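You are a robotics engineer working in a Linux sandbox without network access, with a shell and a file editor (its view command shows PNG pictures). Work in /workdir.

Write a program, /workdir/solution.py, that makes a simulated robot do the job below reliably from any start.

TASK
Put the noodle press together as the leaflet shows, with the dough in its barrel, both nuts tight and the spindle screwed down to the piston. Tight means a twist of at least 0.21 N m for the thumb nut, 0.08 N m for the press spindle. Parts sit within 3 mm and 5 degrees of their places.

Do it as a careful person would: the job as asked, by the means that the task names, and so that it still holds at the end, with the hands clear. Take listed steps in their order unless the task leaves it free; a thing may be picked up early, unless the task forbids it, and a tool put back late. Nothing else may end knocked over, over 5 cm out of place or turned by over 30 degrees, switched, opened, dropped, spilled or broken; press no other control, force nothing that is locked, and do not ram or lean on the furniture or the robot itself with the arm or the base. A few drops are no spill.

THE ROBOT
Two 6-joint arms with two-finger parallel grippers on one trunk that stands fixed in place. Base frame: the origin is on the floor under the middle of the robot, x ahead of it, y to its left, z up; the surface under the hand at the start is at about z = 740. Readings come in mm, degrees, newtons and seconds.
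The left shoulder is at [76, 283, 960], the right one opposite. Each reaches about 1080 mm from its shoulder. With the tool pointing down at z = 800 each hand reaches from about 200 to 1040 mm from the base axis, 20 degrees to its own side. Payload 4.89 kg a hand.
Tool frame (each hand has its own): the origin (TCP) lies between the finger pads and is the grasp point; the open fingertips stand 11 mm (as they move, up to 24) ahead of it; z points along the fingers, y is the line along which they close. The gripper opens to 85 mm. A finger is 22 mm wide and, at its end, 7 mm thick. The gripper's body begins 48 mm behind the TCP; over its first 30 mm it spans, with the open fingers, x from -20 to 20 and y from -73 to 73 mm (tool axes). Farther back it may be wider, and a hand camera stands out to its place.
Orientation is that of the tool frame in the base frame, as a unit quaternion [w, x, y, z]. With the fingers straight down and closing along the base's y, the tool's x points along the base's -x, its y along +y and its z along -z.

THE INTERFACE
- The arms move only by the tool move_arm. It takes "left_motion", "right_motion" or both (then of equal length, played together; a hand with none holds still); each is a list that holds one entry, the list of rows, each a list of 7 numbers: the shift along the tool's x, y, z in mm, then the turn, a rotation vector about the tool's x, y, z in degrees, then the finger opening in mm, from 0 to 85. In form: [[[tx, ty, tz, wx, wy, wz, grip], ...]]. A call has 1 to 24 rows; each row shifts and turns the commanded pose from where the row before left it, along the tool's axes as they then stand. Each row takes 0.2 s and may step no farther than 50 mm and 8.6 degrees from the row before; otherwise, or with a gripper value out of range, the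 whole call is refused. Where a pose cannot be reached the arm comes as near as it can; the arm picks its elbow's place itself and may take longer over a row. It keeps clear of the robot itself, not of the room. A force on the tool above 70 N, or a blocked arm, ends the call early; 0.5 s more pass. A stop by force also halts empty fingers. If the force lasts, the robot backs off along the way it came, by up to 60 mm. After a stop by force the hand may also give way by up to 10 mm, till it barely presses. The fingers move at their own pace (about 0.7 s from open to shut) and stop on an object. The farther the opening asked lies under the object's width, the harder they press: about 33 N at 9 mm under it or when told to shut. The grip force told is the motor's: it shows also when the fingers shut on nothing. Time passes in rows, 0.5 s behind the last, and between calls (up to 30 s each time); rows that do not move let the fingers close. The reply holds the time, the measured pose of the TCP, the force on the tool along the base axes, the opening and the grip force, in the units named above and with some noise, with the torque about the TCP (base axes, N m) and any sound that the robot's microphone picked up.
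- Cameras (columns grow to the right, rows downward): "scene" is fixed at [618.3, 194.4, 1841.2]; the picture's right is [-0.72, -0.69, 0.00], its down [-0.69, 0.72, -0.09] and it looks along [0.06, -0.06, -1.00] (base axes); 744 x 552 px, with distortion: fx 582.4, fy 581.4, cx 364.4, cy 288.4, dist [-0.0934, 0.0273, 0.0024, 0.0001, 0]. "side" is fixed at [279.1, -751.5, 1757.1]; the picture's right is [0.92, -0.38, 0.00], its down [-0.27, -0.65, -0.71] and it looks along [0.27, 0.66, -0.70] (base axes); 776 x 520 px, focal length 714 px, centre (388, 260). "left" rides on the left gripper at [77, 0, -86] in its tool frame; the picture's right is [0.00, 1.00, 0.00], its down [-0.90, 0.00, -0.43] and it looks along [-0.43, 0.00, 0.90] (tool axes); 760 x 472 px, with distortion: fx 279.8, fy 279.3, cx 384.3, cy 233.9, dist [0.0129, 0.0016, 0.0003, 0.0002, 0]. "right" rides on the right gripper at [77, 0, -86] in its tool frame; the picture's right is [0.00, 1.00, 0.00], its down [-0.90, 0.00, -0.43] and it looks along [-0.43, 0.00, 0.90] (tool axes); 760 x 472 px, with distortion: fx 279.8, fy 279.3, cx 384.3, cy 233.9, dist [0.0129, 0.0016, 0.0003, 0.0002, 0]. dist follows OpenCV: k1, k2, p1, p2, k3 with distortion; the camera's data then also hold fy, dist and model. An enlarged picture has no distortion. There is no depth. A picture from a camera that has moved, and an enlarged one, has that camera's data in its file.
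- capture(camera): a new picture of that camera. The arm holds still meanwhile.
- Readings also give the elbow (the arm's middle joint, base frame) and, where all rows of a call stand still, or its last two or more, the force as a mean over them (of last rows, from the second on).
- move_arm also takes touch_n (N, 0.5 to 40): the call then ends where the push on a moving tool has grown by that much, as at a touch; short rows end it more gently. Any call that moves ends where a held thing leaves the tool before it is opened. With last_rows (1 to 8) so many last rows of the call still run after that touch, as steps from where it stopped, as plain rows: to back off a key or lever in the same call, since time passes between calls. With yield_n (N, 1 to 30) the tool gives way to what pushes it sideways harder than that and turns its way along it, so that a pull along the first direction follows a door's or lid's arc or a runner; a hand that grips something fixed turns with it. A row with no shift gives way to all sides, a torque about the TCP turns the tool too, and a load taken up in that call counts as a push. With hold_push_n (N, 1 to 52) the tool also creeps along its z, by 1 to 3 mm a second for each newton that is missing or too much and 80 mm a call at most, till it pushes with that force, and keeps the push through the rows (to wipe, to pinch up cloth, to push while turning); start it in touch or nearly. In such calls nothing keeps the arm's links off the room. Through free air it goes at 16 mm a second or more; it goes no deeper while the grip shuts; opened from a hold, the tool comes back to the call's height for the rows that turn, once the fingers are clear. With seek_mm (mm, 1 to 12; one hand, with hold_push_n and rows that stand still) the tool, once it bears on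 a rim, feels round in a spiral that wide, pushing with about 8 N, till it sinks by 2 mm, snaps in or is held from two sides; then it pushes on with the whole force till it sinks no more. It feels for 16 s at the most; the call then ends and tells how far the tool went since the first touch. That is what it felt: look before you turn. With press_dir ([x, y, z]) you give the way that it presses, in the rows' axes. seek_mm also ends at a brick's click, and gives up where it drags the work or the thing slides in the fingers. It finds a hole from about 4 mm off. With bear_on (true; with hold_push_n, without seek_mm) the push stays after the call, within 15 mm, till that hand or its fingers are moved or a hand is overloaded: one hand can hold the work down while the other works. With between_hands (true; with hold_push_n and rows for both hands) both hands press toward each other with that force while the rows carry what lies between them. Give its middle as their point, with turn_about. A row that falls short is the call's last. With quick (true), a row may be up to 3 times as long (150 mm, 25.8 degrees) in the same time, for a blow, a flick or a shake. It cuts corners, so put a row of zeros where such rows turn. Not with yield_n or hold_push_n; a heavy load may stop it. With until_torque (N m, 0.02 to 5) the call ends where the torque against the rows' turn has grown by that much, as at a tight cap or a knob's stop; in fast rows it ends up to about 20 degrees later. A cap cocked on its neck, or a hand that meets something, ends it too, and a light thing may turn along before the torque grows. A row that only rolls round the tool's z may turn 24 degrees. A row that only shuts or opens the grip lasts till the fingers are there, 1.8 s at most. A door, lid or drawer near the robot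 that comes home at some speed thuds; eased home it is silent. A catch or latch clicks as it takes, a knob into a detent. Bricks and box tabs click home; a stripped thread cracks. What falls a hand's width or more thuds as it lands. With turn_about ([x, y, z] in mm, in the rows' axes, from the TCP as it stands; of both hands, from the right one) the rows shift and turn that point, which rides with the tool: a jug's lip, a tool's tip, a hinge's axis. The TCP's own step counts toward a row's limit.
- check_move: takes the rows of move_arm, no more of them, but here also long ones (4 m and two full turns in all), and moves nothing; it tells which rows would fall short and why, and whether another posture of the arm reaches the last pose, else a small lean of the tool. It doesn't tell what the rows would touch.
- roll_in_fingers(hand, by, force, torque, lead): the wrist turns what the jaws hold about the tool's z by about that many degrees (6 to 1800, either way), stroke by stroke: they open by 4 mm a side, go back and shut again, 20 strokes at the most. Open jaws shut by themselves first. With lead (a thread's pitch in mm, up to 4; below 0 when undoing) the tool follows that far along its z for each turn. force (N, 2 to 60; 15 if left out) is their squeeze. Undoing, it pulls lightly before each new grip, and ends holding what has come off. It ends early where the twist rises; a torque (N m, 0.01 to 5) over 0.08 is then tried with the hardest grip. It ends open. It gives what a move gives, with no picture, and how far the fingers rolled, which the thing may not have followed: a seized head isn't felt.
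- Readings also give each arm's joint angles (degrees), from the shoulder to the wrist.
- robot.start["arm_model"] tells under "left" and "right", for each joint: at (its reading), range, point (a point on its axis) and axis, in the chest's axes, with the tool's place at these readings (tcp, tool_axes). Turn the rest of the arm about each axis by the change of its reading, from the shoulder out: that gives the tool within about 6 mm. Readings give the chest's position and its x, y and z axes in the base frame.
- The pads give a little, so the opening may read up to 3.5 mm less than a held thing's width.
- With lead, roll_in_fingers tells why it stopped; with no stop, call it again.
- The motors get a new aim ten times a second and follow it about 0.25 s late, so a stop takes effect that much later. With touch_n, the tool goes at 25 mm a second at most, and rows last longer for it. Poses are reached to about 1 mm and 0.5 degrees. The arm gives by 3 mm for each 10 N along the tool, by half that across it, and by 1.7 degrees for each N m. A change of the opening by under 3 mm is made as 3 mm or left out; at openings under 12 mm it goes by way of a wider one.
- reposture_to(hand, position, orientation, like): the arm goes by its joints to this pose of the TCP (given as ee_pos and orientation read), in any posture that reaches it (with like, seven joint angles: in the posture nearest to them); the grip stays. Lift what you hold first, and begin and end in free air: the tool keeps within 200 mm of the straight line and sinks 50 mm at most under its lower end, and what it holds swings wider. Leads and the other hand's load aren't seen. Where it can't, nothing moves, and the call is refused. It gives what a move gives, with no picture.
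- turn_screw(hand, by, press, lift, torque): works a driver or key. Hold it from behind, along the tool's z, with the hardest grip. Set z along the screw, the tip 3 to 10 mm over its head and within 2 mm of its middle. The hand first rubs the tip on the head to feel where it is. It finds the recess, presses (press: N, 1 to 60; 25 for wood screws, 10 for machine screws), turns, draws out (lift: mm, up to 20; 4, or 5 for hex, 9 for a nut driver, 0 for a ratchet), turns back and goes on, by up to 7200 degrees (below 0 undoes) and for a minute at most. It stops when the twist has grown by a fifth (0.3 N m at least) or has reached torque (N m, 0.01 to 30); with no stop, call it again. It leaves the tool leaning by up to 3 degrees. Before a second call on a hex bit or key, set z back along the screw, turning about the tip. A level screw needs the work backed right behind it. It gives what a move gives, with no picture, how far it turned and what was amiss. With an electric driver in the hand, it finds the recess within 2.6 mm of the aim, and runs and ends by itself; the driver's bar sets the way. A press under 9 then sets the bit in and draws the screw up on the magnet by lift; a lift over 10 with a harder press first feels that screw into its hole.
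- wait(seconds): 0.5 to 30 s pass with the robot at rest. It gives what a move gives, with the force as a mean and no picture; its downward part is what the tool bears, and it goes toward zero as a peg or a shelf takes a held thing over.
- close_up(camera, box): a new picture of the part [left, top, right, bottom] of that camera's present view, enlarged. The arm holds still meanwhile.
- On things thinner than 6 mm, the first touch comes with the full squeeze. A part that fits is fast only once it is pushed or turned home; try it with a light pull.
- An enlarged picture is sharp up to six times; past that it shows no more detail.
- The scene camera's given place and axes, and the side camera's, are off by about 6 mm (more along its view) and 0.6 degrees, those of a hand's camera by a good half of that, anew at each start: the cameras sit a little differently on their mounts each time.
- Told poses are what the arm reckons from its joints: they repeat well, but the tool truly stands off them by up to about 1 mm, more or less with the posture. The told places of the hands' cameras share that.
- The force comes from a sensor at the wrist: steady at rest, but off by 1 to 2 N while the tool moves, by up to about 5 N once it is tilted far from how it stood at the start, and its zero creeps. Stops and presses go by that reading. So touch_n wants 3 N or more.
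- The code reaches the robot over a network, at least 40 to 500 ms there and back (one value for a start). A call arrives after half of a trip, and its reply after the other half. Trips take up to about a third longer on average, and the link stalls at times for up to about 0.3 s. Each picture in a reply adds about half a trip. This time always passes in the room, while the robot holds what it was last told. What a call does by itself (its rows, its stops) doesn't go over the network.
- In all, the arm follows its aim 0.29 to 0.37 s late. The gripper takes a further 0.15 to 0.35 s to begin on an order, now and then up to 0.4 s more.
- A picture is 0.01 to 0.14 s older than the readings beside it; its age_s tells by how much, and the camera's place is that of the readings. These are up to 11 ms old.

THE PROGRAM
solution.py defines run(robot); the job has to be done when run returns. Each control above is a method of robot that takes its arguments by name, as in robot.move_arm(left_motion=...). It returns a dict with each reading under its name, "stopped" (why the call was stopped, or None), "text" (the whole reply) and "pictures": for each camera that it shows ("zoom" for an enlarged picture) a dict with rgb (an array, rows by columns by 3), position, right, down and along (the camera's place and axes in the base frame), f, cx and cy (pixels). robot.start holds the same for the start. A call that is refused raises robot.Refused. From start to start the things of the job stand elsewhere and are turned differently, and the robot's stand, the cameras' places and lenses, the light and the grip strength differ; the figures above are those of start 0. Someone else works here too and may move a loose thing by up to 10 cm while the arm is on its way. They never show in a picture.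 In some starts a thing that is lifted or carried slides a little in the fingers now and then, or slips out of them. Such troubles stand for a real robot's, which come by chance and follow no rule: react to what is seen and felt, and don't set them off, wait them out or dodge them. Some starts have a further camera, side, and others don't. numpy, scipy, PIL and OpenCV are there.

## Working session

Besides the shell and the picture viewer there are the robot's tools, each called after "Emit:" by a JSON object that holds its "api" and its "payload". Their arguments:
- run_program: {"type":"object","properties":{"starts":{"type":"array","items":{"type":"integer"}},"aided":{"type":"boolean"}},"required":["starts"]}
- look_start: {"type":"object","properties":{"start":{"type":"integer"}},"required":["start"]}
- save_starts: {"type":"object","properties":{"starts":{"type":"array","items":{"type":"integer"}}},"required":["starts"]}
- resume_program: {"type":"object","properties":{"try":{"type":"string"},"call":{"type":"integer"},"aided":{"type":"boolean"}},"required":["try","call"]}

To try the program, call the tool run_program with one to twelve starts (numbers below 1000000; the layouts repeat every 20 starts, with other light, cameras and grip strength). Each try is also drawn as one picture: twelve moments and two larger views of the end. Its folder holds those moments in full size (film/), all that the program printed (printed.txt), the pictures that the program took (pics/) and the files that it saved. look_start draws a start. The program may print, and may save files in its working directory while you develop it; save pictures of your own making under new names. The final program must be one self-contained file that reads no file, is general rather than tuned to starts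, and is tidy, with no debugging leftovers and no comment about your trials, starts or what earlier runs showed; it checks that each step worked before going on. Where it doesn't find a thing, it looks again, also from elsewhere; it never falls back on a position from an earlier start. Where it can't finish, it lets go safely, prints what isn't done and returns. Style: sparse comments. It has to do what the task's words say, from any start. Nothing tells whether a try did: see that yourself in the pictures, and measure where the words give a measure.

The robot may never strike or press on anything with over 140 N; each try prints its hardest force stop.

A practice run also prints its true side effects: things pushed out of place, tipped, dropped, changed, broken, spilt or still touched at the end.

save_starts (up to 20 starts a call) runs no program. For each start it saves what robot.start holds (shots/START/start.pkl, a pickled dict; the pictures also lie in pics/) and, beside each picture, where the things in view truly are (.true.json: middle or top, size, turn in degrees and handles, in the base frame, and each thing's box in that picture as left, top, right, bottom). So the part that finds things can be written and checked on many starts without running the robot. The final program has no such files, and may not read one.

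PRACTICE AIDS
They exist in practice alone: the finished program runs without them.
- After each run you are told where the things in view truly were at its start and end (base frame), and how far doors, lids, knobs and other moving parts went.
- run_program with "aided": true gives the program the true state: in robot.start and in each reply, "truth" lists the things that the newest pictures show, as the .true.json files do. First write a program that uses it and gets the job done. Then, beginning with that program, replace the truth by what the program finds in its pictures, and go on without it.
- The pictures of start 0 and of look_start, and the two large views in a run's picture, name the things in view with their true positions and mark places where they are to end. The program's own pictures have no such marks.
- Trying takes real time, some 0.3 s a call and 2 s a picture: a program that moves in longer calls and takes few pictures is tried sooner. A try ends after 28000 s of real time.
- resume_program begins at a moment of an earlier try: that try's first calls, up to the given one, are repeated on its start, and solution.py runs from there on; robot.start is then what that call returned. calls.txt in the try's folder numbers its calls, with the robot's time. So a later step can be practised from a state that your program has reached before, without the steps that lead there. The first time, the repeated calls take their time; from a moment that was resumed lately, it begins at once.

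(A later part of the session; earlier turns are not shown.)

Emit:
{"api": "run_program", "payload": {"starts": [312,314,317,318,319,320,322,323,325,308], "aided": true}}

```text
start 312: the program ran to its end; ended at 1784 s after 860 calls; force stops 0; side effects: none; picture: runs/037_start312/film.png
truly, at the start (base frame, mm): steel dish middle [413.0, -25.0, 755.0], turned 88.0 degrees; column middle [677.0, 535.0, 847.0], turned -97.0 degrees; spacer tube middle [688.0, -41.0, 787.0], turned -80.0 degrees; column middle [671.0, 480.0, 847.0], turned -97.0 degrees; spacer tube middle [562.0, -233.0, 787.0], turned -93.0 degrees; cradle plate middle [462.0, 411.0, 760.0], turned -83.0 degrees; bridge bar middle [512.0, 203.0, 751.0], turned 84.0 degrees; brass die middle [527.0, 3.0, 750.0], turned 178.0 degrees; barrel middle [419.0, 243.0, 771.0], turned 165.0 degrees; dough roll middle [585.0, -115.0, 769.0], turned -125.0 degrees; piston middle [785.0, -76.0, 758.0], turned 147.0 degrees; thumb nut middle [400.0, -114.0, 748.0], turned 81.0 degrees; thumb nut middle [464.0, -141.0, 748.0], turned -56.0 degrees; press spindle middle [778.0, 559.0, 754.0], turned 142.0 degrees; saucer middle [585.0, -115.0, 746.0], turned -125.0 degrees; column holder middle [669.0, 465.0, 759.0], turned -97.0 degrees
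truly, at the end (base frame, mm): steel dish middle [610.0, 160.0, 769.0], turned 79.0 degrees; column middle [610.0, 94.0, 853.0], turned -92.0 degrees; spacer tube middle [610.0, 93.0, 875.0], turned -118.0 degrees; column middle [610.0, 226.0, 853.0], turned -92.0 degrees; spacer tube middle [610.0, 227.0, 875.0], turned 176.0 degrees; cradle plate middle [611.0, 160.0, 824.0], turned -90.0 degrees; bridge bar middle [610.0, 160.0, 933.0], turned 90.0 degrees; brass die middle [611.0, 160.0, 830.0], turned -132.0 degrees; barrel middle [610.0, 160.0, 863.0], turned 167.0 degrees; dough roll middle [610.0, 161.0, 857.0], turned -65.0 degrees; piston middle [611.0, 160.0, 900.0], turned 86.0 degrees; thumb nut middle [610.0, 226.0, 942.0], turned 141.0 degrees; thumb nut middle [610.0, 94.0, 942.0], turned -31.0 degrees; press spindle middle [610.0, 160.0, 964.0], turned -173.0 degrees; plate rest middle [505.0, 416.0, 748.0], turned -83.0 degrees
dish: the dish is not to be seen in its place
die: the die is not where it was
barrel: the barrel is not to be seen in its place
bar: it slipped out of the fingers
nut: it slipped out of the fingers
The noodle press is put together.

start 314: the program ran to its end; ended at 1752 s after 858 calls; force stops 0; side effects: none; picture: runs/037_start314/film.png
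truly, at the start (base frame, mm): steel dish middle [440.0, 138.0, 755.0], turned -85.0 degrees; column middle [713.0, 475.0, 847.0], turned -78.0 degrees; spacer tube middle [756.0, -198.0, 787.0], turned -65.0 degrees; column middle [725.0, 421.0, 847.0], turned -78.0 degrees; spacer tube middle [722.0, -250.0, 787.0], turned -100.0 degrees; cradle plate middle [451.0, 330.0, 760.0], turned -99.0 degrees; bridge bar middle [543.0, 316.0, 767.0], turned -99.0 degrees; brass die middle [742.0, 33.0, 750.0], turned -82.0 degrees; barrel middle [651.0, -54.0, 771.0], turned -95.0 degrees; dough roll middle [593.0, -306.0, 769.0], turned -115.0 degrees; piston middle [489.0, -120.0, 758.0], turned -23.0 degrees; thumb nut middle [588.0, -37.0, 748.0], turned 176.0 degrees; thumb nut middle [675.0, -192.0, 748.0], turned 149.0 degrees; press spindle middle [764.0, 223.0, 754.0], turned 121.0 degrees; saucer middle [593.0, -306.0, 746.0], turned -115.0 degrees; plate rest middle [494.0, 324.0, 748.0], turned -99.0 degrees
truly, at the end (base frame, mm): steel dish middle [610.0, 110.0, 769.0], turned -60.0 degrees; column middle [610.0, 44.0, 853.0], turned -92.0 degrees; spacer tube middle [610.0, 44.0, 875.0], turned -1.0 degrees; column middle [610.0, 176.0, 853.0], turned -92.0 degrees; spacer tube middle [611.0, 176.0, 875.0], turned -10.0 degrees; cradle plate middle [610.0, 110.0, 824.0], turned -90.0 degrees; bridge bar middle [610.0, 110.0, 933.0], turned -90.0 degrees; brass die middle [610.0, 110.0, 830.0], turned -52.0 degrees; barrel middle [610.0, 110.0, 863.0], turned 96.0 degrees; dough roll middle [611.0, 109.0, 857.0], turned 172.0 degrees; piston middle [609.0, 110.0, 900.0], turned -85.0 degrees; thumb nut middle [610.0, 176.0, 942.0], turned 138.0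 degrees; thumb nut middle [610.0, 44.0, 942.0], turned 57.0 degrees; press spindle middle [610.0, 110.0, 964.0], turned 160.0 degrees; plate rest middle [492.0, 325.0, 748.0], turned -99.0 degrees
column: the column is not to be seen in its place
barrel: it slipped out of the fingers
barrel: it slipped out of the fingers
dough: it slipped out of the fingers
bar: it slipped out of the fingers
The noodle press is put together.

start 317: the program ran to its end; ended at 2461 s after 1018 calls; force stops 0; side effects: none; picture: runs/037_start317/film.png
truly, at the start (base frame, mm): steel dish middle [457.0, -175.0, 755.0], turned 175.0 degrees; column middle [703.0, 355.0, 847.0], turned -86.0 degrees; spacer tube middle [672.0, -295.0, 787.0], turned -129.0 degrees; column middle [707.0, 300.0, 847.0], turned -86.0 degrees; spacer tube middle [637.0, -381.0, 787.0], turned -74.0 degrees; cradle plate middle [454.0, 200.0, 760.0], turned -67.0 degrees; bridge bar middle [484.0, 306.0, 762.0], turned 110.0 degrees; brass die middle [754.0, -340.0, 750.0], turned 3.0 degrees; barrel middle [464.0, -51.0, 771.0], turned 25.0 degrees; dough roll middle [579.0, -254.0, 769.0], turned -107.0 degrees; piston middle [618.0, -145.0, 758.0], turned -153.0 degrees; thumb nut middle [499.0, -388.0, 748.0], turned -145.0 degrees; thumb nut middle [695.0, -171.0, 748.0], turned 118.0 degrees; press spindle middle [664.0, 200.0, 754.0], turned 6.0 degrees; plate rest middle [494.0, 218.0, 748.0], turned -67.0 degrees; saucer middle [579.0, -254.0, 746.0], turned -107.0 degrees
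truly, at the end (base frame, mm): steel dish middle [610.0, 9.0, 769.0], turned -144.0 degrees; column middle [610.0, -56.0, 853.0], turned -90.0 degrees; spacer tube middle [610.0, -56.0, 875.0], turned 174.0 degrees; column middle [610.0, 76.0, 853.0], turned -90.0 degrees; spacer tube middle [610.0, 77.0, 875.0], turned 14.0 degrees; cradle plate middle [610.0, 10.0, 824.0], turned -90.0 degrees; bridge bar middle [610.0, 10.0, 933.0], turned -90.0 degrees; brass die middle [611.0, 10.0, 830.0], turned 172.0 degrees; barrel middle [610.0, 10.0, 863.0], turned 4.0 degrees; dough roll middle [610.0, 10.0, 857.0], turned -84.0 degrees; piston middle [610.0, 11.0, 900.0], turned -175.0 degrees; thumb nut middle [499.0, -388.0, 748.0], turned -145.0 degrees; thumb nut middle [958.0, -213.0, 752.0], turned -23.0 degrees; press spindle middle [664.0, 200.0, 754.0], turned 6.0 degrees; plate rest middle [494.0, 218.0, 748.0], turned -67.0 degrees
die: it slipped out of the fingers
piston: it slipped out of the fingers
nut: it slipped out of the fingers
nut: the nut is not where it was
nut: it is not where it seemed to be
nut: no grip leads to its place
nut: no grip leads to its place
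nut: no grip leads to its place
nut: no grip leads to its place
nut: no grip leads to its place
nut: the fingers cannot get at it
nut: the fingers cannot get at it
nut: the fingers cannot get at it
nut: the fingers cannot get at it
Not done: nut, nut, spindle

start 318: the program ran to its end; ended at 1755 s after 944 calls; force stops 0; side effects: np screw was dropped, not set down; np die was dropped, not set down; np barrel was dropped, not set down; np bridge was dropped, not set down; picture: runs/037_start318/film.png
truly, at the start (base frame, mm): steel dish middle [447.0, 65.0, 755.0], turned -9.0 degrees; column middle [721.0, 401.0, 847.0], turned -78.0 degrees; spacer tube middle [629.0, -185.0, 787.0], turned -78.0 degrees; column middle [732.0, 347.0, 847.0], turned -78.0 degrees; spacer tube middle [662.0, -258.0, 787.0], turned -85.0 degrees; cradle plate middle [489.0, 318.0, 760.0], turned -103.0 degrees; bridge bar middle [579.0, 297.0, 767.0], turned -103.0 degrees; brass die middle [739.0, 118.0, 750.0], turned -6.0 degrees; barrel middle [736.0, 14.0, 771.0], turned 68.0 degrees; dough roll middle [488.0, -229.0, 769.0], turned -97.0 degrees; piston middle [428.0, -24.0, 758.0], turned 5.0 degrees; thumb nut middle [576.0, -290.0, 748.0], turned 176.0 degrees; thumb nut middle [425.0, -388.0, 748.0], turned -35.0 degrees; press spindle middle [721.0, 476.0, 754.0], turned -172.0 degrees; column holder middle [735.0, 332.0, 759.0], turned -78.0 degrees; saucer middle [488.0, -229.0, 746.0], turned -97.0 degrees
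truly, at the end (base frame, mm): steel dish middle [609.0, 61.0, 769.0], turned 17.0 degrees; column middle [610.0, -6.0, 853.0], turned -2.0 degrees; spacer tube middle [610.0, -6.0, 875.0], turned -118.0 degrees; column middle [610.0, 126.0, 853.0], turned -92.0 degrees; spacer tube middle [610.0, 126.0, 875.0], turned -22.0 degrees; cradle plate middle [610.0, 60.0, 824.0], turned -90.0 degrees; bridge bar middle [610.0, 60.0, 933.0], turned -90.0 degrees; brass die middle [610.0, 60.0, 830.0], turned -74.0 degrees; barrel middle [609.0, 60.0, 863.0], turned 15.0 degrees; dough roll middle [611.0, 60.0, 857.0], turned -158.0 degrees; piston middle [610.0, 60.0, 900.0], turned 51.0 degrees; thumb nut middle [610.0, 126.0, 942.0], turned -113.0 degrees; thumb nut middle [610.0, -6.0, 942.0], turned 30.0 degrees; press spindle middle [610.0, 60.0, 964.0], turned -17.0 degrees; saucer middle [488.0, -229.0, 746.0], turned -97.0 degrees; plate rest middle [531.0, 309.0, 748.0], turned -102.0 degrees
die: it slipped out of the fingers
barrel: it slipped out of the fingers
barrel: it does not go in
bar: it slipped out of the fingers
nut: the fingers missed it
spindle: it slipped out of the fingers
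The noodle press is put together.

start 319: the program ran to its end; ended at 1711 s after 847 calls; force stops 0; side effects: none; picture: runs/037_start319/film.png
truly, at the start (base frame, mm): steel dish middle [466.0, 3.0, 755.0], turned 139.0 degrees; column middle [692.0, 444.0, 847.0], turned -104.0 degrees; spacer tube middle [777.0, -117.0, 787.0], turned -66.0 degrees; column middle [679.0, 390.0, 847.0], turned -104.0 degrees; spacer tube middle [724.0, -187.0, 787.0], turned -62.0 degrees; cradle plate middle [482.0, 380.0, 760.0], turned -90.0 degrees; bridge bar middle [422.0, 372.0, 751.0], turned -91.0 degrees; brass die middle [495.0, -118.0, 750.0], turned 6.0 degrees; barrel middle [751.0, 161.0, 771.0], turned -132.0 degrees; dough roll middle [471.0, -280.0, 769.0], turned -99.0 degrees; piston middle [641.0, -54.0, 758.0], turned 178.0 degrees; thumb nut middle [405.0, -136.0, 748.0], turned 133.0 degrees; thumb nut middle [576.0, -54.0, 748.0], turned 19.0 degrees; press spindle middle [463.0, 214.0, 754.0], turned 76.0 degrees; plate rest middle [525.0, 380.0, 748.0], turned -90.0 degrees; column holder middle [675.0, 376.0, 759.0], turned -104.0 degrees
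truly, at the end (base frame, mm): steel dish middle [610.0, 110.0, 769.0], turned 161.0 degrees; column middle [610.0, 44.0, 853.0], turned -92.0 degrees; spacer tube middle [610.0, 44.0, 875.0], turned -9.0 degrees; column middle [610.0, 176.0, 853.0], turned 178.0 degrees; spacer tube middle [610.0, 176.0, 875.0], turned 13.0 degrees; cradle plate middle [610.0, 110.0, 824.0], turned -90.0 degrees; bridge bar middle [610.0, 110.0, 933.0], turned -90.0 degrees; brass die middle [610.0, 109.0, 830.0], turned -63.0 degrees; barrel middle [610.0, 109.0, 863.0], turned -103.0 degrees; dough roll middle [608.0, 107.0, 857.0], turned -170.0 degrees; piston middle [610.0, 109.0, 900.0], turned 134.0 degrees; thumb nut middle [610.0, 44.0, 942.0], turned -178.0 degrees; thumb nut middle [610.0, 176.0, 942.0], turned -75.0 degrees; press spindle middle [610.0, 110.0, 964.0], turned 79.0 degrees; saucer middle [471.0, -280.0, 746.0], turned -99.0 degrees; plate rest middle [525.0, 380.0, 748.0], turned -90.0 degrees
dish: it slipped out of the fingers
dish: it is not where it seemed to be
column: the column is not to be seen in its place
die: it slipped out of the fingers
nut: it slipped out of the fingers
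The noodle press is put together.

start 320: the program ran to its end; ended at 1621 s after 876 calls; force stops 0; side effects: none; picture: runs/037_start320/film.png
truly, at the start (base frame, mm): steel dish middle [797.0, 94.0, 755.0], turned 168.0 degrees; column middle [746.0, 455.0, 847.0], turned -100.0 degrees; spacer tube middle [848.0, -122.0, 787.0], turned -63.0 degrees; column middle [737.0, 401.0, 847.0], turned -100.0 degrees; spacer tube middle [632.0, -126.0, 787.0], turned -78.0 degrees; cradle plate middle [509.0, 416.0, 760.0], turned -119.0 degrees; bridge bar middle [683.0, 539.0, 751.0], turned 7.0 degrees; brass die middle [713.0, -89.0, 750.0], turned -158.0 degrees; barrel middle [488.0, -30.0, 771.0], turned 128.0 degrees; dough roll middle [654.0, -276.0, 769.0], turned -123.0 degrees; piston middle [794.0, -41.0, 758.0], turned 38.0 degrees; thumb nut middle [590.0, -70.0, 748.0], turned -113.0 degrees; thumb nut middle [485.0, -211.0, 748.0], turned 57.0 degrees; press spindle middle [813.0, 272.0, 754.0], turned -172.0 degrees; plate rest middle [546.0, 395.0, 748.0], turned -119.0 degrees; saucer middle [654.0, -276.0, 746.0], turned -123.0 degrees
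truly, at the end (base frame, mm): steel dish middle [660.0, 110.0, 769.0], turned 151.0 degrees; column middle [660.0, 44.0, 853.0], turned -92.0 degrees; spacer tube middle [660.0, 176.0, 875.0], turned 37.0 degrees; column middle [660.0, 176.0, 853.0], turned -92.0 degrees; spacer tube middle [660.0, 44.0, 875.0], turned -22.0 degrees; cradle plate middle [660.0, 110.0, 824.0], turned -90.0 degrees; bridge bar middle [660.0, 110.0, 933.0], turned 90.0 degrees; brass die middle [660.0, 110.0, 830.0], turned 157.0 degrees; barrel middle [660.0, 111.0, 863.0], turned 171.0 degrees; dough roll middle [662.0, 110.0, 857.0], turned -165.0 degrees; piston middle [660.0, 110.0, 900.0], turned -20.0 degrees; thumb nut middle [660.0, 176.0, 942.0], turned -72.0 degrees; thumb nut middle [660.0, 44.0, 942.0], turned -37.0 degrees; press spindle middle [660.0, 110.0, 964.0], turned 164.0 degrees
dish: it slipped out of the fingers
dough: the dough is not to be seen in its place
piston: the piston is not to be seen in its place
tube: it slipped out of the fingers
bar: it slipped out of the fingers
The noodle press is put together.

start 322: the program ran to its end; ended at 1724 s after 936 calls; force stops 0; side effects: none; picture: runs/037_start322/film.png
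truly, at the start (base frame, mm): steel dish middle [567.0, -116.0, 755.0], turned -160.0 degrees; column middle [790.0, 450.0, 847.0], turned -90.0 degrees; spacer tube middle [663.0, -80.0, 787.0], turned -87.0 degrees; column middle [790.0, 395.0, 847.0], turned -90.0 degrees; spacer tube middle [827.0, -228.0, 787.0], turned -118.0 degrees; cradle plate middle [541.0, 331.0, 760.0], turned -94.0 degrees; bridge bar middle [817.0, 175.0, 751.0], turned 88.0 degrees; brass die middle [825.0, -78.0, 750.0], turned 170.0 degrees; barrel middle [553.0, 148.0, 771.0], turned -88.0 degrees; dough roll middle [621.0, -258.0, 769.0], turned -120.0 degrees; piston middle [746.0, -161.0, 758.0], turned 91.0 degrees; thumb nut middle [736.0, -32.0, 748.0], turned 144.0 degrees; thumb nut middle [522.0, -262.0, 748.0], turned -91.0 degrees; press spindle middle [655.0, 519.0, 754.0], turned 119.0 degrees; saucer middle [621.0, -258.0, 746.0], turned -120.0 degrees; plate rest middle [584.0, 328.0, 748.0], turned -94.0 degrees
truly, at the end (base frame, mm): steel dish middle [710.0, 110.0, 769.0], turned 47.0 degrees; column middle [710.0, 44.0, 853.0], turned -92.0 degrees; spacer tube middle [710.0, 44.0, 875.0], turned -173.0 degrees; column middle [710.0, 176.0, 853.0], turned -92.0 degrees; spacer tube middle [711.0, 176.0, 875.0], turned 153.0 degrees; cradle plate middle [710.0, 110.0, 824.0], turned -90.0 degrees; bridge bar middle [710.0, 110.0, 933.0], turned 90.0 degrees; brass die middle [709.0, 110.0, 830.0], turned 123.0 degrees; barrel middle [710.0, 110.0, 863.0], turned -56.0 degrees; dough roll middle [711.0, 111.0, 857.0], turned -137.0 degrees; piston middle [710.0, 110.0, 900.0], turned 31.0 degrees; thumb nut middle [710.0, 176.0, 942.0], turned 14.0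 degrees; thumb nut middle [710.0, 44.0, 942.0], turned -36.0 degrees; press spindle middle [710.0, 110.0, 964.0], turned 180.0 degrees
dish: the dish is not to be seen in its place
column: it slipped out of the fingers
dough: the dough is not to be seen in its place
dough: the dough is not to be seen in its place
tube: it slipped out of the fingers
nut: it slipped out of the fingers
The noodle press is put together.

start 323: the program ran to its end; ended at 1905 s after 868 calls; force stops 0; side effects: none; picture: runs/037_start323/film.png
truly, at the start (base frame, mm): steel dish middle [736.0, -51.0, 755.0], turned -78.0 degrees; column middle [767.0, 462.0, 847.0], turned -90.0 degrees; spacer tube middle [624.0, -124.0, 787.0], turned -93.0 degrees; column middle [767.0, 407.0, 847.0], turned -90.0 degrees; spacer tube middle [817.0, -151.0, 787.0], turned -99.0 degrees; cradle plate middle [491.0, 424.0, 760.0], turned -88.0 degrees; bridge bar middle [584.0, 428.0, 767.0], turned -88.0 degrees; brass die middle [892.0, -175.0, 750.0], turned -93.0 degrees; barrel middle [479.0, -176.0, 771.0], turned -101.0 degrees; dough roll middle [634.0, -232.0, 769.0], turned -61.0 degrees; piston middle [788.0, 99.0, 758.0], turned -136.0 degrees; thumb nut middle [624.0, 18.0, 748.0], turned 179.0 degrees; thumb nut middle [748.0, -199.0, 748.0], turned 88.0 degrees; press spindle middle [647.0, 594.0, 754.0], turned -108.0 degrees; saucer middle [634.0, -232.0, 746.0], turned -61.0 degrees; plate rest middle [534.0, 426.0, 748.0], turned -88.0 degrees
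truly, at the end (base frame, mm): steel dish middle [660.0, 159.0, 769.0], turned -32.0 degrees; column middle [660.0, 94.0, 853.0], turned -92.0 degrees; spacer tube middle [660.0, 93.0, 875.0], turned 142.0 degrees; column middle [660.0, 226.0, 853.0], turned -92.0 degrees; spacer tube middle [660.0, 226.0, 875.0], turned -170.0 degrees; cradle plate middle [659.0, 160.0, 824.0], turned -90.0 degrees; bridge bar middle [660.0, 160.0, 933.0], turned 90.0 degrees; brass die middle [660.0, 160.0, 830.0], turned -169.0 degrees; barrel middle [660.0, 160.0, 863.0], turned -149.0 degrees; piston middle [660.0, 160.0, 900.0], turned -107.0 degrees; thumb nut middle [660.0, 226.0, 942.0], turned 138.0 degrees; thumb nut middle [660.0, 94.0, 942.0], turned -10.0 degrees; press spindle middle [660.0, 160.0, 964.0], turned -90.0 degrees; plate rest middle [515.0, 428.0, 748.0], turned -84.0 degrees
column: the column is not to be seen in its place
tube: it slipped out of the fingers
bar: it slipped out of the fingers
spindle: it slipped out of the fingers
The noodle press is put together.

start 325: the program ran to its end; ended at 2654 s after 983 calls; force stops 0; side effects: np piston on the floor; picture: runs/037_start325/film.png
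truly, at the start (base frame, mm): steel dish middle [412.0, 69.0, 755.0], turned -6.0 degrees; column middle [602.0, 472.0, 847.0], turned -87.0 degrees; spacer tube middle [694.0, -190.0, 787.0], turned -72.0 degrees; column middle [605.0, 417.0, 847.0], turned -87.0 degrees; spacer tube middle [761.0, -257.0, 787.0], turned -70.0 degrees; cradle plate middle [410.0, 341.0, 760.0], turned -75.0 degrees; bridge bar middle [500.0, 365.0, 767.0], turned -75.0 degrees; brass die middle [381.0, -76.0, 750.0], turned -66.0 degrees; barrel middle [666.0, -134.0, 771.0], turned -95.0 degrees; dough roll middle [492.0, -235.0, 769.0], turned -94.0 degrees; piston middle [398.0, -200.0, 758.0], turned -89.0 degrees; thumb nut middle [578.0, -30.0, 748.0], turned -104.0 degrees; thumb nut middle [775.0, -154.0, 748.0], turned 47.0 degrees; press spindle middle [681.0, 174.0, 754.0], turned 145.0 degrees; column holder middle [605.0, 402.0, 759.0], turned -87.0 degrees; plate rest middle [452.0, 352.0, 748.0], turned -75.0 degrees
truly, at the end (base frame, mm): steel dish middle [560.0, 111.0, 769.0], turned 21.0 degrees; column middle [560.0, 44.0, 853.0], turned -90.0 degrees; spacer tube middle [694.0, -190.0, 787.0], turned -72.0 degrees; column middle [560.0, 176.0, 853.0], turned -89.0 degrees; spacer tube middle [761.0, -257.0, 787.0], turned -70.0 degrees; cradle plate middle [559.0, 110.0, 824.0], turned -90.0 degrees; bridge bar middle [500.0, 365.0, 767.0], turned -75.0 degrees; brass die middle [560.0, 110.0, 830.0], turned -38.0 degrees; barrel middle [559.0, 110.0, 863.0], turned -106.0 degrees; dough roll middle [560.0, 111.0, 857.0], turned -15.0 degrees; piston middle [-141.0, -661.0, 18.0], turned 175.0 degrees; thumb nut middle [578.0, -30.0, 748.0], turned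 -104.0 degrees; thumb nut middle [775.0, -154.0, 748.0], turned 47.0 degrees; press spindle middle [681.0, 174.0, 754.0], turned 145.0 degrees; plate rest middle [452.0, 352.0, 748.0], turned -75.0 degrees; saucer middle [492.0, -235.0, 746.0], turned -94.0 degrees
column: it slipped out of the fingers
die: it slipped out of the fingers
dough: the dough is not to be seen in its place
piston: the piston is not to be seen in its place
piston: it is not where it seemed to be
piston: it is nowhere to be seen
piston: it is nowhere to be seen
piston: it is nowhere to be seen
piston: it is nowhere to be seen
piston: the piston is not where it was
piston: it is nowhere to be seen
piston: it is nowhere to be seen
piston: it is nowhere to be seen
piston: it is nowhere to be seen
piston: it is nowhere to be seen
Not done: piston, tube, tube, bar, nut, nut, spindle

start 308: the program ran to its end; ended at 1563 s after 845 calls; force stops 0; side effects: none; picture: runs/037_start308/film.png
truly, at the start (base frame, mm): steel dish middle [549.0, 181.0, 755.0], turned 65.0 degrees; column middle [753.0, 494.0, 847.0], turned -87.0 degrees; spacer tube middle [901.0, -121.0, 787.0], turned -113.0 degrees; column middle [756.0, 439.0, 847.0], turned -87.0 degrees; spacer tube middle [863.0, -168.0, 787.0], turned -99.0 degrees; cradle plate middle [566.0, 439.0, 760.0], turned -81.0 degrees; bridge bar middle [815.0, 594.0, 751.0], turned 13.0 degrees; brass die middle [717.0, -79.0, 750.0], turned 32.0 degrees; barrel middle [835.0, 52.0, 771.0], turned -39.0 degrees; dough roll middle [704.0, -186.0, 769.0], turned -68.0 degrees; piston middle [575.0, 61.0, 758.0], turned -51.0 degrees; thumb nut middle [534.0, -207.0, 748.0], turned -103.0 degrees; thumb nut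 middle [680.0, 3.0, 748.0], turned 85.0 degrees; press spindle middle [877.0, 305.0, 754.0], turned -22.0 degrees; plate rest middle [609.0, 445.0, 748.0], turned -81.0 degrees; saucer middle [704.0, -186.0, 746.0], turned -68.0 degrees
truly, at the end (base frame, mm): steel dish middle [710.0, 161.0, 769.0], turned 96.0 degrees; column middle [710.0, 94.0, 853.0], turned -92.0 degrees; spacer tube middle [710.0, 94.0, 875.0], turned -51.0 degrees; column middle [710.0, 226.0, 853.0], turned -92.0 degrees; spacer tube middle [710.0, 227.0, 875.0], turned -33.0 degrees; cradle plate middle [709.0, 160.0, 824.0], turned -90.0 degrees; bridge bar middle [710.0, 161.0, 933.0], turned 90.0 degrees; brass die middle [710.0, 160.0, 830.0], turned -139.0 degrees; barrel middle [710.0, 160.0, 863.0], turned -15.0 degrees; dough roll middle [709.0, 160.0, 857.0], turned 16.0 degrees; piston middle [711.0, 161.0, 900.0], turned -1.0 degrees; thumb nut middle [710.0, 94.0, 942.0], turned 158.0 degrees; thumb nut middle [710.0, 226.0, 942.0], turned -58.0 degrees; press spindle middle [710.0, 161.0, 964.0], turned 60.0 degrees
column: the column is not to be seen in its place
die: it slipped out of the fingers
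barrel: it slipped out of the fingers
piston: it slipped out of the fingers
The noodle press is put together.
```

```bash
cd /workdir; ls; wc -l src/*; cat tools/build.sh
```

```text
exp
old
pics
runs
shots
solution.py
src
start0
tools
view
  260 src/10_geometry.py
  139 src/20_parts.py
  114 src/30_arm.py
  297 src/40_vision.py
  160 src/50_hand.py
  331 src/60_world.py
  253 src/70_plan.py
  412 src/80_job.py
 1966 total
#!/bin/bash
# tools/build.sh [final | extra files...]
cd /workdir
if [ "$1" = final ]; then cat src/*.py > solution.py; else cat src/*.py exp/probe.py "$@" > solution.py; fi
python3 -c "import solution" && rm -rf __pycache__ && wc -l solution.py
```

```bash
cd /workdir; cat src/80_job.py
```

```text
# ---------------------------------------------------------------- the job

PATIENCE = 12
LOOKOUTS = [(-110, 0), (0, -150), (0, 150), (110, 0), *itertools.product((-130, 130, 340), (-400, 400))]


class Job:
    def __init__(self, robot):
        link = Link(robot)
        self.hands = [Hand(link, side) for side in INWARD]
        self.world = World(link, self.hands)
        self.doubted, self.tight, self.calibrated = set(), set(), False

    def missing(self):
        return [step for step in STEPS
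                if not self.world.mounted(step) or step.kind in THREADS and step not in self.tight]

    def assemble(self):
        """Takes the steps in their order, and looks at everything anew after each setback."""
        setbacks, unsure = Counter(), True
        while self.missing() and max(setbacks.values(), default=0) < PATIENCE:
            step = self.missing()[0]
            try:
                if unsure:
                    self.survey()
                else:
                    self.advance(step, whim=setbacks[step])
                    self.doubted.clear()
                unsure = False
            except (Setback, ValueError) as setback:
                print(f"{step.kind}: {setback}")
                setbacks[step] += 1
                unsure = True

    def advance(self, step, whim):
        world, rounds = self.world, itertools.count()
        while not world.mounted(step):
            if next(rounds) == 4:
                raise Setback("no grip leads to its place")
            thing = self.choose(step)
            hand = self.nearest(thing.middle)
            self.inspect(hand, thing)
            if world.sits(thing.pose, step, unscrewed(step)):
                self.confirm(hand, thing, step, unscrewed(step))
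                self.rest(hand)
            else:
                self.carry_out(self.study(hand, thing, step, whim), thing, step)
        if step.kind in THREADS:
            self.tighten(world.mounted(step))

    def carry_out(self, plan, thing, step):
        if plan.grip is None:
            self.drag(plan, thing)
        else:
            mouth = raised(self.world.goal(step), step.slide + 15)[:3, 3] - thing.pose[:3, 3]
            self.pick(plan, thing, max(LIFT, mouth[2] * (norm(mouth[:2]) < 12)))
            if plan.final:
                self.insert(plan, step)
            elif plan.sequel:
                self.hand_over(plan, plan.sequel, thing)
            else:
                self.put_down(plan.hand, plan.goal, plan.release)
        self.rest(plan.hand)

    def travel(self, hand, goal):
        hand.follow(route(self.world, hand, goal))
        hand.check_load()
        if norm((hand.pose - goal)[:3, 3]) > 8 or norm(rotvec(inv(hand.pose) @ goal)) > 4:
            raise Setback(f"the {hand.side} hand did not get through")

    def rest(self, hand):
        self.travel(hand, post(self.world, hand.side))

    def nearest(self, point):
        return min(self.hands, key=lambda hand: norm(point - arm_base(hand.side)))

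    def withdraw(self):
        """Puts down what the hands hold and takes them away from the table."""
        for hand in self.hands:
            if not hand.load and norm((hand.pose - self.world.partner(hand).pose)[:3, 3]) < PARTING:
                hand.line(backed(hand.pose, PARTING), 15.0)
        for hand in sorted(self.hands, key=lambda hand: -hand.pose[0, 3]):
            hand.check_load()
            if hand.load:
                self.put_down(hand, *Planner(self.world, hand.load.thing, [hand]).way_down())
            if self.world.spots is None:
                hand.line(raised(hand.pose, max(0, 1060 - hand.pose[2, 3])))
            self.travel(hand, parking(hand.side))

    def survey(self):
        world = self.world
        self.withdraw()
        self.calibrated &= world.look_over()
        if not self.calibrated:
            self.calibrate()
        for hand in self.hands:
            self.rest(hand)
        for part in world.exposed():
            hand = self.nearest(part.middle)
            self.confirm(hand, part, part.step)
            self.rest(hand)

    def calibrate(self):
        """Finds from several views of the foot where it stands and how the cameras sit on the hands."""
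        world, foot, shots = self.world, self.world.foot, []
        marks = foot.shape.points[:60]
        for k, hand in enumerate(self.hands):
            eyes = []
            for yaw in (-100, 100, 0):
                like = at(turn(z=yaw) @ DOWN, foot.middle + 150 * UP)
                self.travel(hand, viewpoint(world, hand, foot, like, eyes))
                picture = world.snap(hand, foot.points, 30)
                found = refit(foot, [picture], [15, 15, 5, 0.7, 0.7, 2], world.press()[1:])
                if found.score < CONVINCING:
                    raise Setback("the foot is not where it seemed to be")
                eyes.append(picture.pose[:3, 3])
                shots.append((k, picture.gripper[0], apply(inv(picture.pose) @ found.pose, marks)))
            self.rest(hand)

        def model(x):
            errors = x[4:].reshape(2, 9) * [3, 3, 3, 0.3, 0.3, 0.3, 0.6, 0.6, 0.6]
            pose = foot.pose @ shift(*x[:3] * [20, 20, 0.3]) @ turn(z=2 * x[3])
            return pose, MOUNT @ nudges(errors[:, :6]), errors[:, 6:]

        def misses(x):
            pose, mounts, biases = model(x)
            return np.r_[x, np.ravel([apply(shift(*biases[k]) @ tool @ mounts[k], seen) - apply(pose, marks)
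                                      for k, tool, seen in shots]) * 0.7]

        pose, mounts, biases = model(least_squares(misses, np.zeros(22)).x)
        for hand, mount, bias in zip(self.hands, mounts, biases):
            hand.mount, hand.bias = mount, hand.bias + bias
        world.recentre(pose @ inv(foot.pose))
        self.calibrated = True

    def search(self, thing):
        """Looks for a thing with the hands' cameras, first round the press and then all over the table."""
        world = self.world
        for offset in LOOKOUTS:
            spot = world.spots[norm(world.spots[:, :2] - world.foot.middle[:2] - offset, axis=1).argmin()]
            hand = self.nearest(spot)
            with suppress(Setback):
                self.travel(hand, viewpoint(world, hand, Thing("rest", shift(*spot)), at(DOWN, spot + 150 * UP)))
                world.find(thing, world.snap(hand))
            self.rest(hand)
            if thing.pose is not None:
                return
        raise Setback("it is nowhere to be seen")

    def choose(self, step):
        things = [thing for thing in self.world.loose() if thing.kind == step.kind]
        if all(thing.pose is None for thing in things):
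            self.search(things[0])
        return min((thing for thing in things if thing.pose is not None),
                   key=lambda thing: norm(thing.middle - self.world.goal(step)[:3, 3]))

    def glance(self, hand, target):
        """Makes sure that the things round the target are still where they were."""
        world = self.world
        picture = world.snap(hand)
        for thing in set(world.loose()) & set(world.standing()):
            others = world.standing(thing)
            if (norm(thing.middle - target.middle) < thing.shape.radius + 130
                    and visibility(picture, thing, others) > 0.6):
                found = fit([thing], [picture], [5, 5, 0, 0, 0, 1.5], others, finest=0.6)
                if found.score > CONVINCING:
                    thing.place(found.pose)
                elif found.score < DOUBTFUL and thing not in self.doubted:
                    self.doubted.add(thing)
                    raise Setback(f"the {thing.kind} is not where it was")

    def inspect(self, hand, thing):
        pictures, like = [], at(DOWN, thing.middle + 100 * UP)
        hand.grip(85)
        for _ in range(2):
            like = viewpoint(self.world, hand, thing, like, [picture.pose[:3, 3] for picture in pictures])
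            self.travel(hand, like)
            if not pictures:
                self.glance(hand, thing)
            pictures.append(self.world.snap(hand, thing.points, 40 if thing.strayed else 15))
        self.world.measure(thing, pictures)

    def study(self, hand, thing, step, whim):
        plan = Planner(self.world, thing, [hand], whim).direct(thing.pose, step)
        if plan.cost < 16:
            return plan
        self.rest(hand)
        return Planner(self.world, thing, self.hands, whim).plan(step)

    def drag(self, plan, thing):
        hand = plan.hand
        hand.grip(0)
        self.travel(hand, backed(plan.tool))
        if hand.feel(backed(plan.tool, -5), 4) and (hand.pose - plan.tool)[2, 3] < 5:
            hand.line(plan.goal @ inv(thing.pose) @ hand.pose, 4.0, **hand.pressing(7))
            thing.place(plan.goal)
        thing.strayed = True
        hand.line(backed(hand.pose), 15.0)

    def pick(self, plan, thing, rise):
        world, hand = self.world, plan.hand
        hand.grip(plan.opening)
        self.travel(hand, backed(plan.tool))
        found = fit([thing], [world.snap(hand, thing.points, 10)], [1.2, 1.2, 0, 0, 0, 0.3], world.standing(thing))
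        if found.score < CONVINCING:
            raise Setback("it is no longer where it was")
        tool = found.pose @ inv(thing.pose) @ plan.tool
        thing.place(found.pose)
        self.seize(plan._replace(tool=tool), thing)
        hand.feel(raised(tool, rise), 12)
        hand.check_load()
        if hand.pose[2, 3] < tool[2, 3] + rise - 5:
            hand.feel(tool, 12)
            self.let_go(hand, plan.opening)
            raise Setback("it caught on something")

    def seize(self, plan, thing, retreat=APPROACH):
        hand = plan.hand
        hand.line(backed(plan.tool, APPROACH - 5))
        hand.feel(plan.tool, 4)
        if norm((hand.pose - plan.tool)[:3, 3]) > 3:
            hand.line(backed(plan.tool, retreat))
            raise Setback("the fingers met something")
        hand.aim(plan.tool, np.zeros(3))
        if thing.kind == "dough":
            hand.clasp(plan.width, 1.5 if thing.strayed else 0.6)
        else:
            hand.grip(0)
        hand.load = Load(thing, plan.grip, plan.width)
        if not hand.holds():
            self.let_go(hand, plan.opening, retreat)
            raise Setback("the fingers missed it")
        thing.place(None)

    def let_go(self, hand, opening, retreat=APPROACH):
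        if not self.world.partner(hand).load:
            hand.load.thing.place(hand.pose @ inv(hand.load.grip))
        hand.load = None
        hand.release(opening)
        hand.line(backed(hand.pose, retreat), 15.0)

    def hand_over(self, give, take, thing):
        """Passes the thing to the other hand, which sets it down the right way up."""
        self.travel(give.hand, give.goal @ give.grip)
        take.hand.grip(take.opening)
        self.travel(take.hand, backed(take.tool, PARTING))
        self.seize(take, thing, PARTING)
        self.let_go(give.hand, give.release, PARTING)
        self.rest(give.hand)
        self.put_down(take.hand, *Planner(self.world, thing, [take.hand]).way_down())
        self.rest(take.hand)

    def put_down(self, hand, goal, opening):
        tool = goal @ hand.load.grip
        self.travel(hand, raised(tool, LIFT))
        hand.feel(raised(tool, -1.5), 4)
        hand.load.thing.strayed = True
        self.let_go(hand, opening)

    def line_up(self, hand, goal):
        """Sees how the thing sits in the fingers, brings it to the goal, and gives the tool's pose for that."""
        world, kind = self.world, hand.load.thing.kind
        for _ in range(3):
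            ghost, press = Thing(kind, hand.pose @ inv(hand.load.grip)), world.press()
            pictures = world.watch(hand, ghost)
            found = refit(ghost, pictures, [1.5, 0.7, 1.5, 0.7, 1.5, 0.7], press, hand.pose)
            rolling = 6 * np.abs(hand.load.grip[2, :3])
            slid = refit(ghost, pictures, [7, 1.5, 7, *rolling + [2, 10, 3]], press, hand.pose)
            if slid.score > found.score + 0.02:
                found = slid
            if found.score < DOUBTFUL:
                raise Setback("it has shifted in the fingers")
            hand.load, goal = hand.load._replace(grip=inv(found.pose) @ hand.pose), seated(kind, goal, found.pose)
            hand.line(goal @ hand.load.grip, 10.0)
            hand.check_load()
            if norm(apply(goal - found.pose, ghost.shape.points), axis=1).max() < 4:
                break
        return goal @ hand.load.grip

    def insert(self, plan, step):
        """Puts the held thing in its place. If it slips out close to there, it may have fallen right in."""
        hand, thing = plan.hand, plan.hand.load.thing
        try:
            self.guide(plan, step.slide - step.short)
            self.let_go(hand, plan.release)
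        except Setback:
            if hand.load or apart(hand.pose, plan.goal @ plan.grip) > 90:
                raise
            hand.grip(plan.release)
            self.rest(hand)
            thing.place(raised(plan.goal, unscrewed(step) - step.short))
        self.confirm(hand, thing, step, unscrewed(step))

    def guide(self, plan, depth):
        hand, above = plan.hand, raised(plan.goal, depth + 25)
        self.travel(hand, above @ plan.grip)
        for _ in range(4):
            tool = self.line_up(hand, above)
            hand.aim(raised(tool, -20), inv(hand.load.grip)[:3, 3])
            hand.check_load()
            if self.lower(hand, tool[2, 3] - 25 - depth, depth):
                return
            hand.line(raised(hand.pose, (tool - hand.pose)[2, 3]), 10.0)
            hand.check_load()
        raise Setback("it does not go in")

    def lower(self, hand, height, depth):
        """Slides the held thing home, giving way where it rubs, and tells whether it got there."""
        for force in (5, 8, 11):
            push = hand.reading("wrist_force")
            hand.feel(raised(hand.pose, height - 1 - hand.pose[2, 3]), force)
            if hand.pose[2, 3] - height > depth - 3 and hand.load.thing.kind in THREADS:
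                hand.seek()
            left = hand.pose[2, 3] - height
            if left < 2.5 or not hand.holds():
                return True
            if left > depth - 3:
                return False
            hand.line(shift(*0.25 * (hand.reading("wrist_force") - push)[:2].clip(-6, 6), 1.5) @ hand.pose)
        return left < 6

    def confirm(self, hand, thing, step, proud=0):
        """Checks that a thing sits in its place. Where it does not seem to, views from other sides are added."""
        world, pictures, eyes = self.world, self.world.watch(hand, thing), []
        found = world.at_seat(thing, step, proud, pictures)
        with suppress(Setback):
            while len(eyes) < 2 and (found is None or not world.sits(found, step, proud)):
                self.travel(hand, viewpoint(world, hand, thing, at(DOWN, thing.middle + 100 * UP), eyes))
                pictures.append(world.watch(hand, thing)[0])
                eyes.append(pictures[-1].pose[:3, 3])
                found = world.at_seat(thing, step, proud, pictures[1:])
        thing.step = None
        if found is None:
            thing.lose()
            raise Setback(f"the {thing.kind} is not to be seen in its place")
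        thing.place(found)
        if not world.sits(found, step, proud):
            raise Setback(f"the {thing.kind} does not sit right")
        world.mount(thing, step)

    def take_hold(self, hand, thing, seat):
        """Sets the open fingers round a screwed thing with the wrist wound back, and gives the wrist's roll."""
        thread, grip = THREADS[thing.kind], grip_of(HOLDS[thing.kind][-1])
        tools = [pose @ grip for pose in spins(spun(seat, thing.pose), SPIN.get(thing.kind))]
        tool = max((T for T in tools if spare(hand.side, T) > 0), key=lambda T: posture(hand.side, T)[5])
        roll = posture(hand.side, tool)[5]
        if norm((hand.pose - tool)[:3, 3]) > 20:
            self.travel(hand, backed(tool))
        else:
            if thread.lift:
                hand.line(backed(hand.pose, thread.lift))
            hand.roll(posture(hand.side, hand.pose)[5] - roll)
        if hand.pose[2, 3] > tool[2, 3] + 5 and hand.feel(tool, 5):
            hand.line(backed(tool))
            raise Setback("the fingers met something")
        hand.aim(tool, np.zeros(3))
        return roll

    def tighten(self, thing):
        """Runs a screwed thing down in strokes, then turns on by degrees until the twist is safely reached."""
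        thread, hold, hand = THREADS[thing.kind], HOLDS[thing.kind][-1], self.nearest(thing.middle)
        seat = raised(self.world.goal(thing.step), 2)
        free_run = 360 * (thing.pose[2, 3] - seat[2, 3]) / thread.pitch
        snug, tight, margin = False, False, 0.09
        hand.grip(hold.width + 14)
        for _ in range(24):
            stroke = self.take_hold(hand, thing, seat) - thread.end
            slack = hand.twist() if snug else 0
            hand.grip(0)
            if abs(hand.width - hold.width) > 5:
                break
            if snug:
                for _ in range(16):
                    hand.roll(3, pitch=thread.pitch)
                    if tight := hand.twist() - slack > thread.twist + margin:
                        break
                snug, margin = False, max(margin - 0.03, 0.03)
            else:
                hand.line(backed(hand.pose, -0.8))
                snug = hand.roll(stroke, 24.0 if free_run > stroke else 14.0, thread.pitch, until_torque=0.09)
                free_run -= stroke
            thing.place(spun(thing.pose, hand.pose @ inv(grip_of(hold))))
            if tight:
                break
            hand.grip(hold.width + 14)
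        hand.grip(hold.width + 14)
        hand.line(backed(hand.pose), 15.0)
        self.confirm(hand, thing, thing.step, 0 if tight else thing.step.short)
        if not tight:
            raise Setback("it does not get tight")
        self.tight.add(thing.step)
        self.rest(hand)

    def finish(self):
        try:
            self.withdraw()
        except (Setback, ValueError) as setback:
            print(f"The hands stay over the table: {setback}")
            for hand in self.hands:
                if hand.load:
                    hand.feel(raised(hand.pose, self.world.height - hand.pose[2, 3]), 4)
                    self.let_go(hand, hand.load.width + 9)


def run(robot):
    job = Job(robot)
    job.assemble()
    job.finish()
    missing = [step.kind for step in job.missing()]
    print("Not done: " + ", ".join(missing) if missing else "The noodle press is put together.")
```

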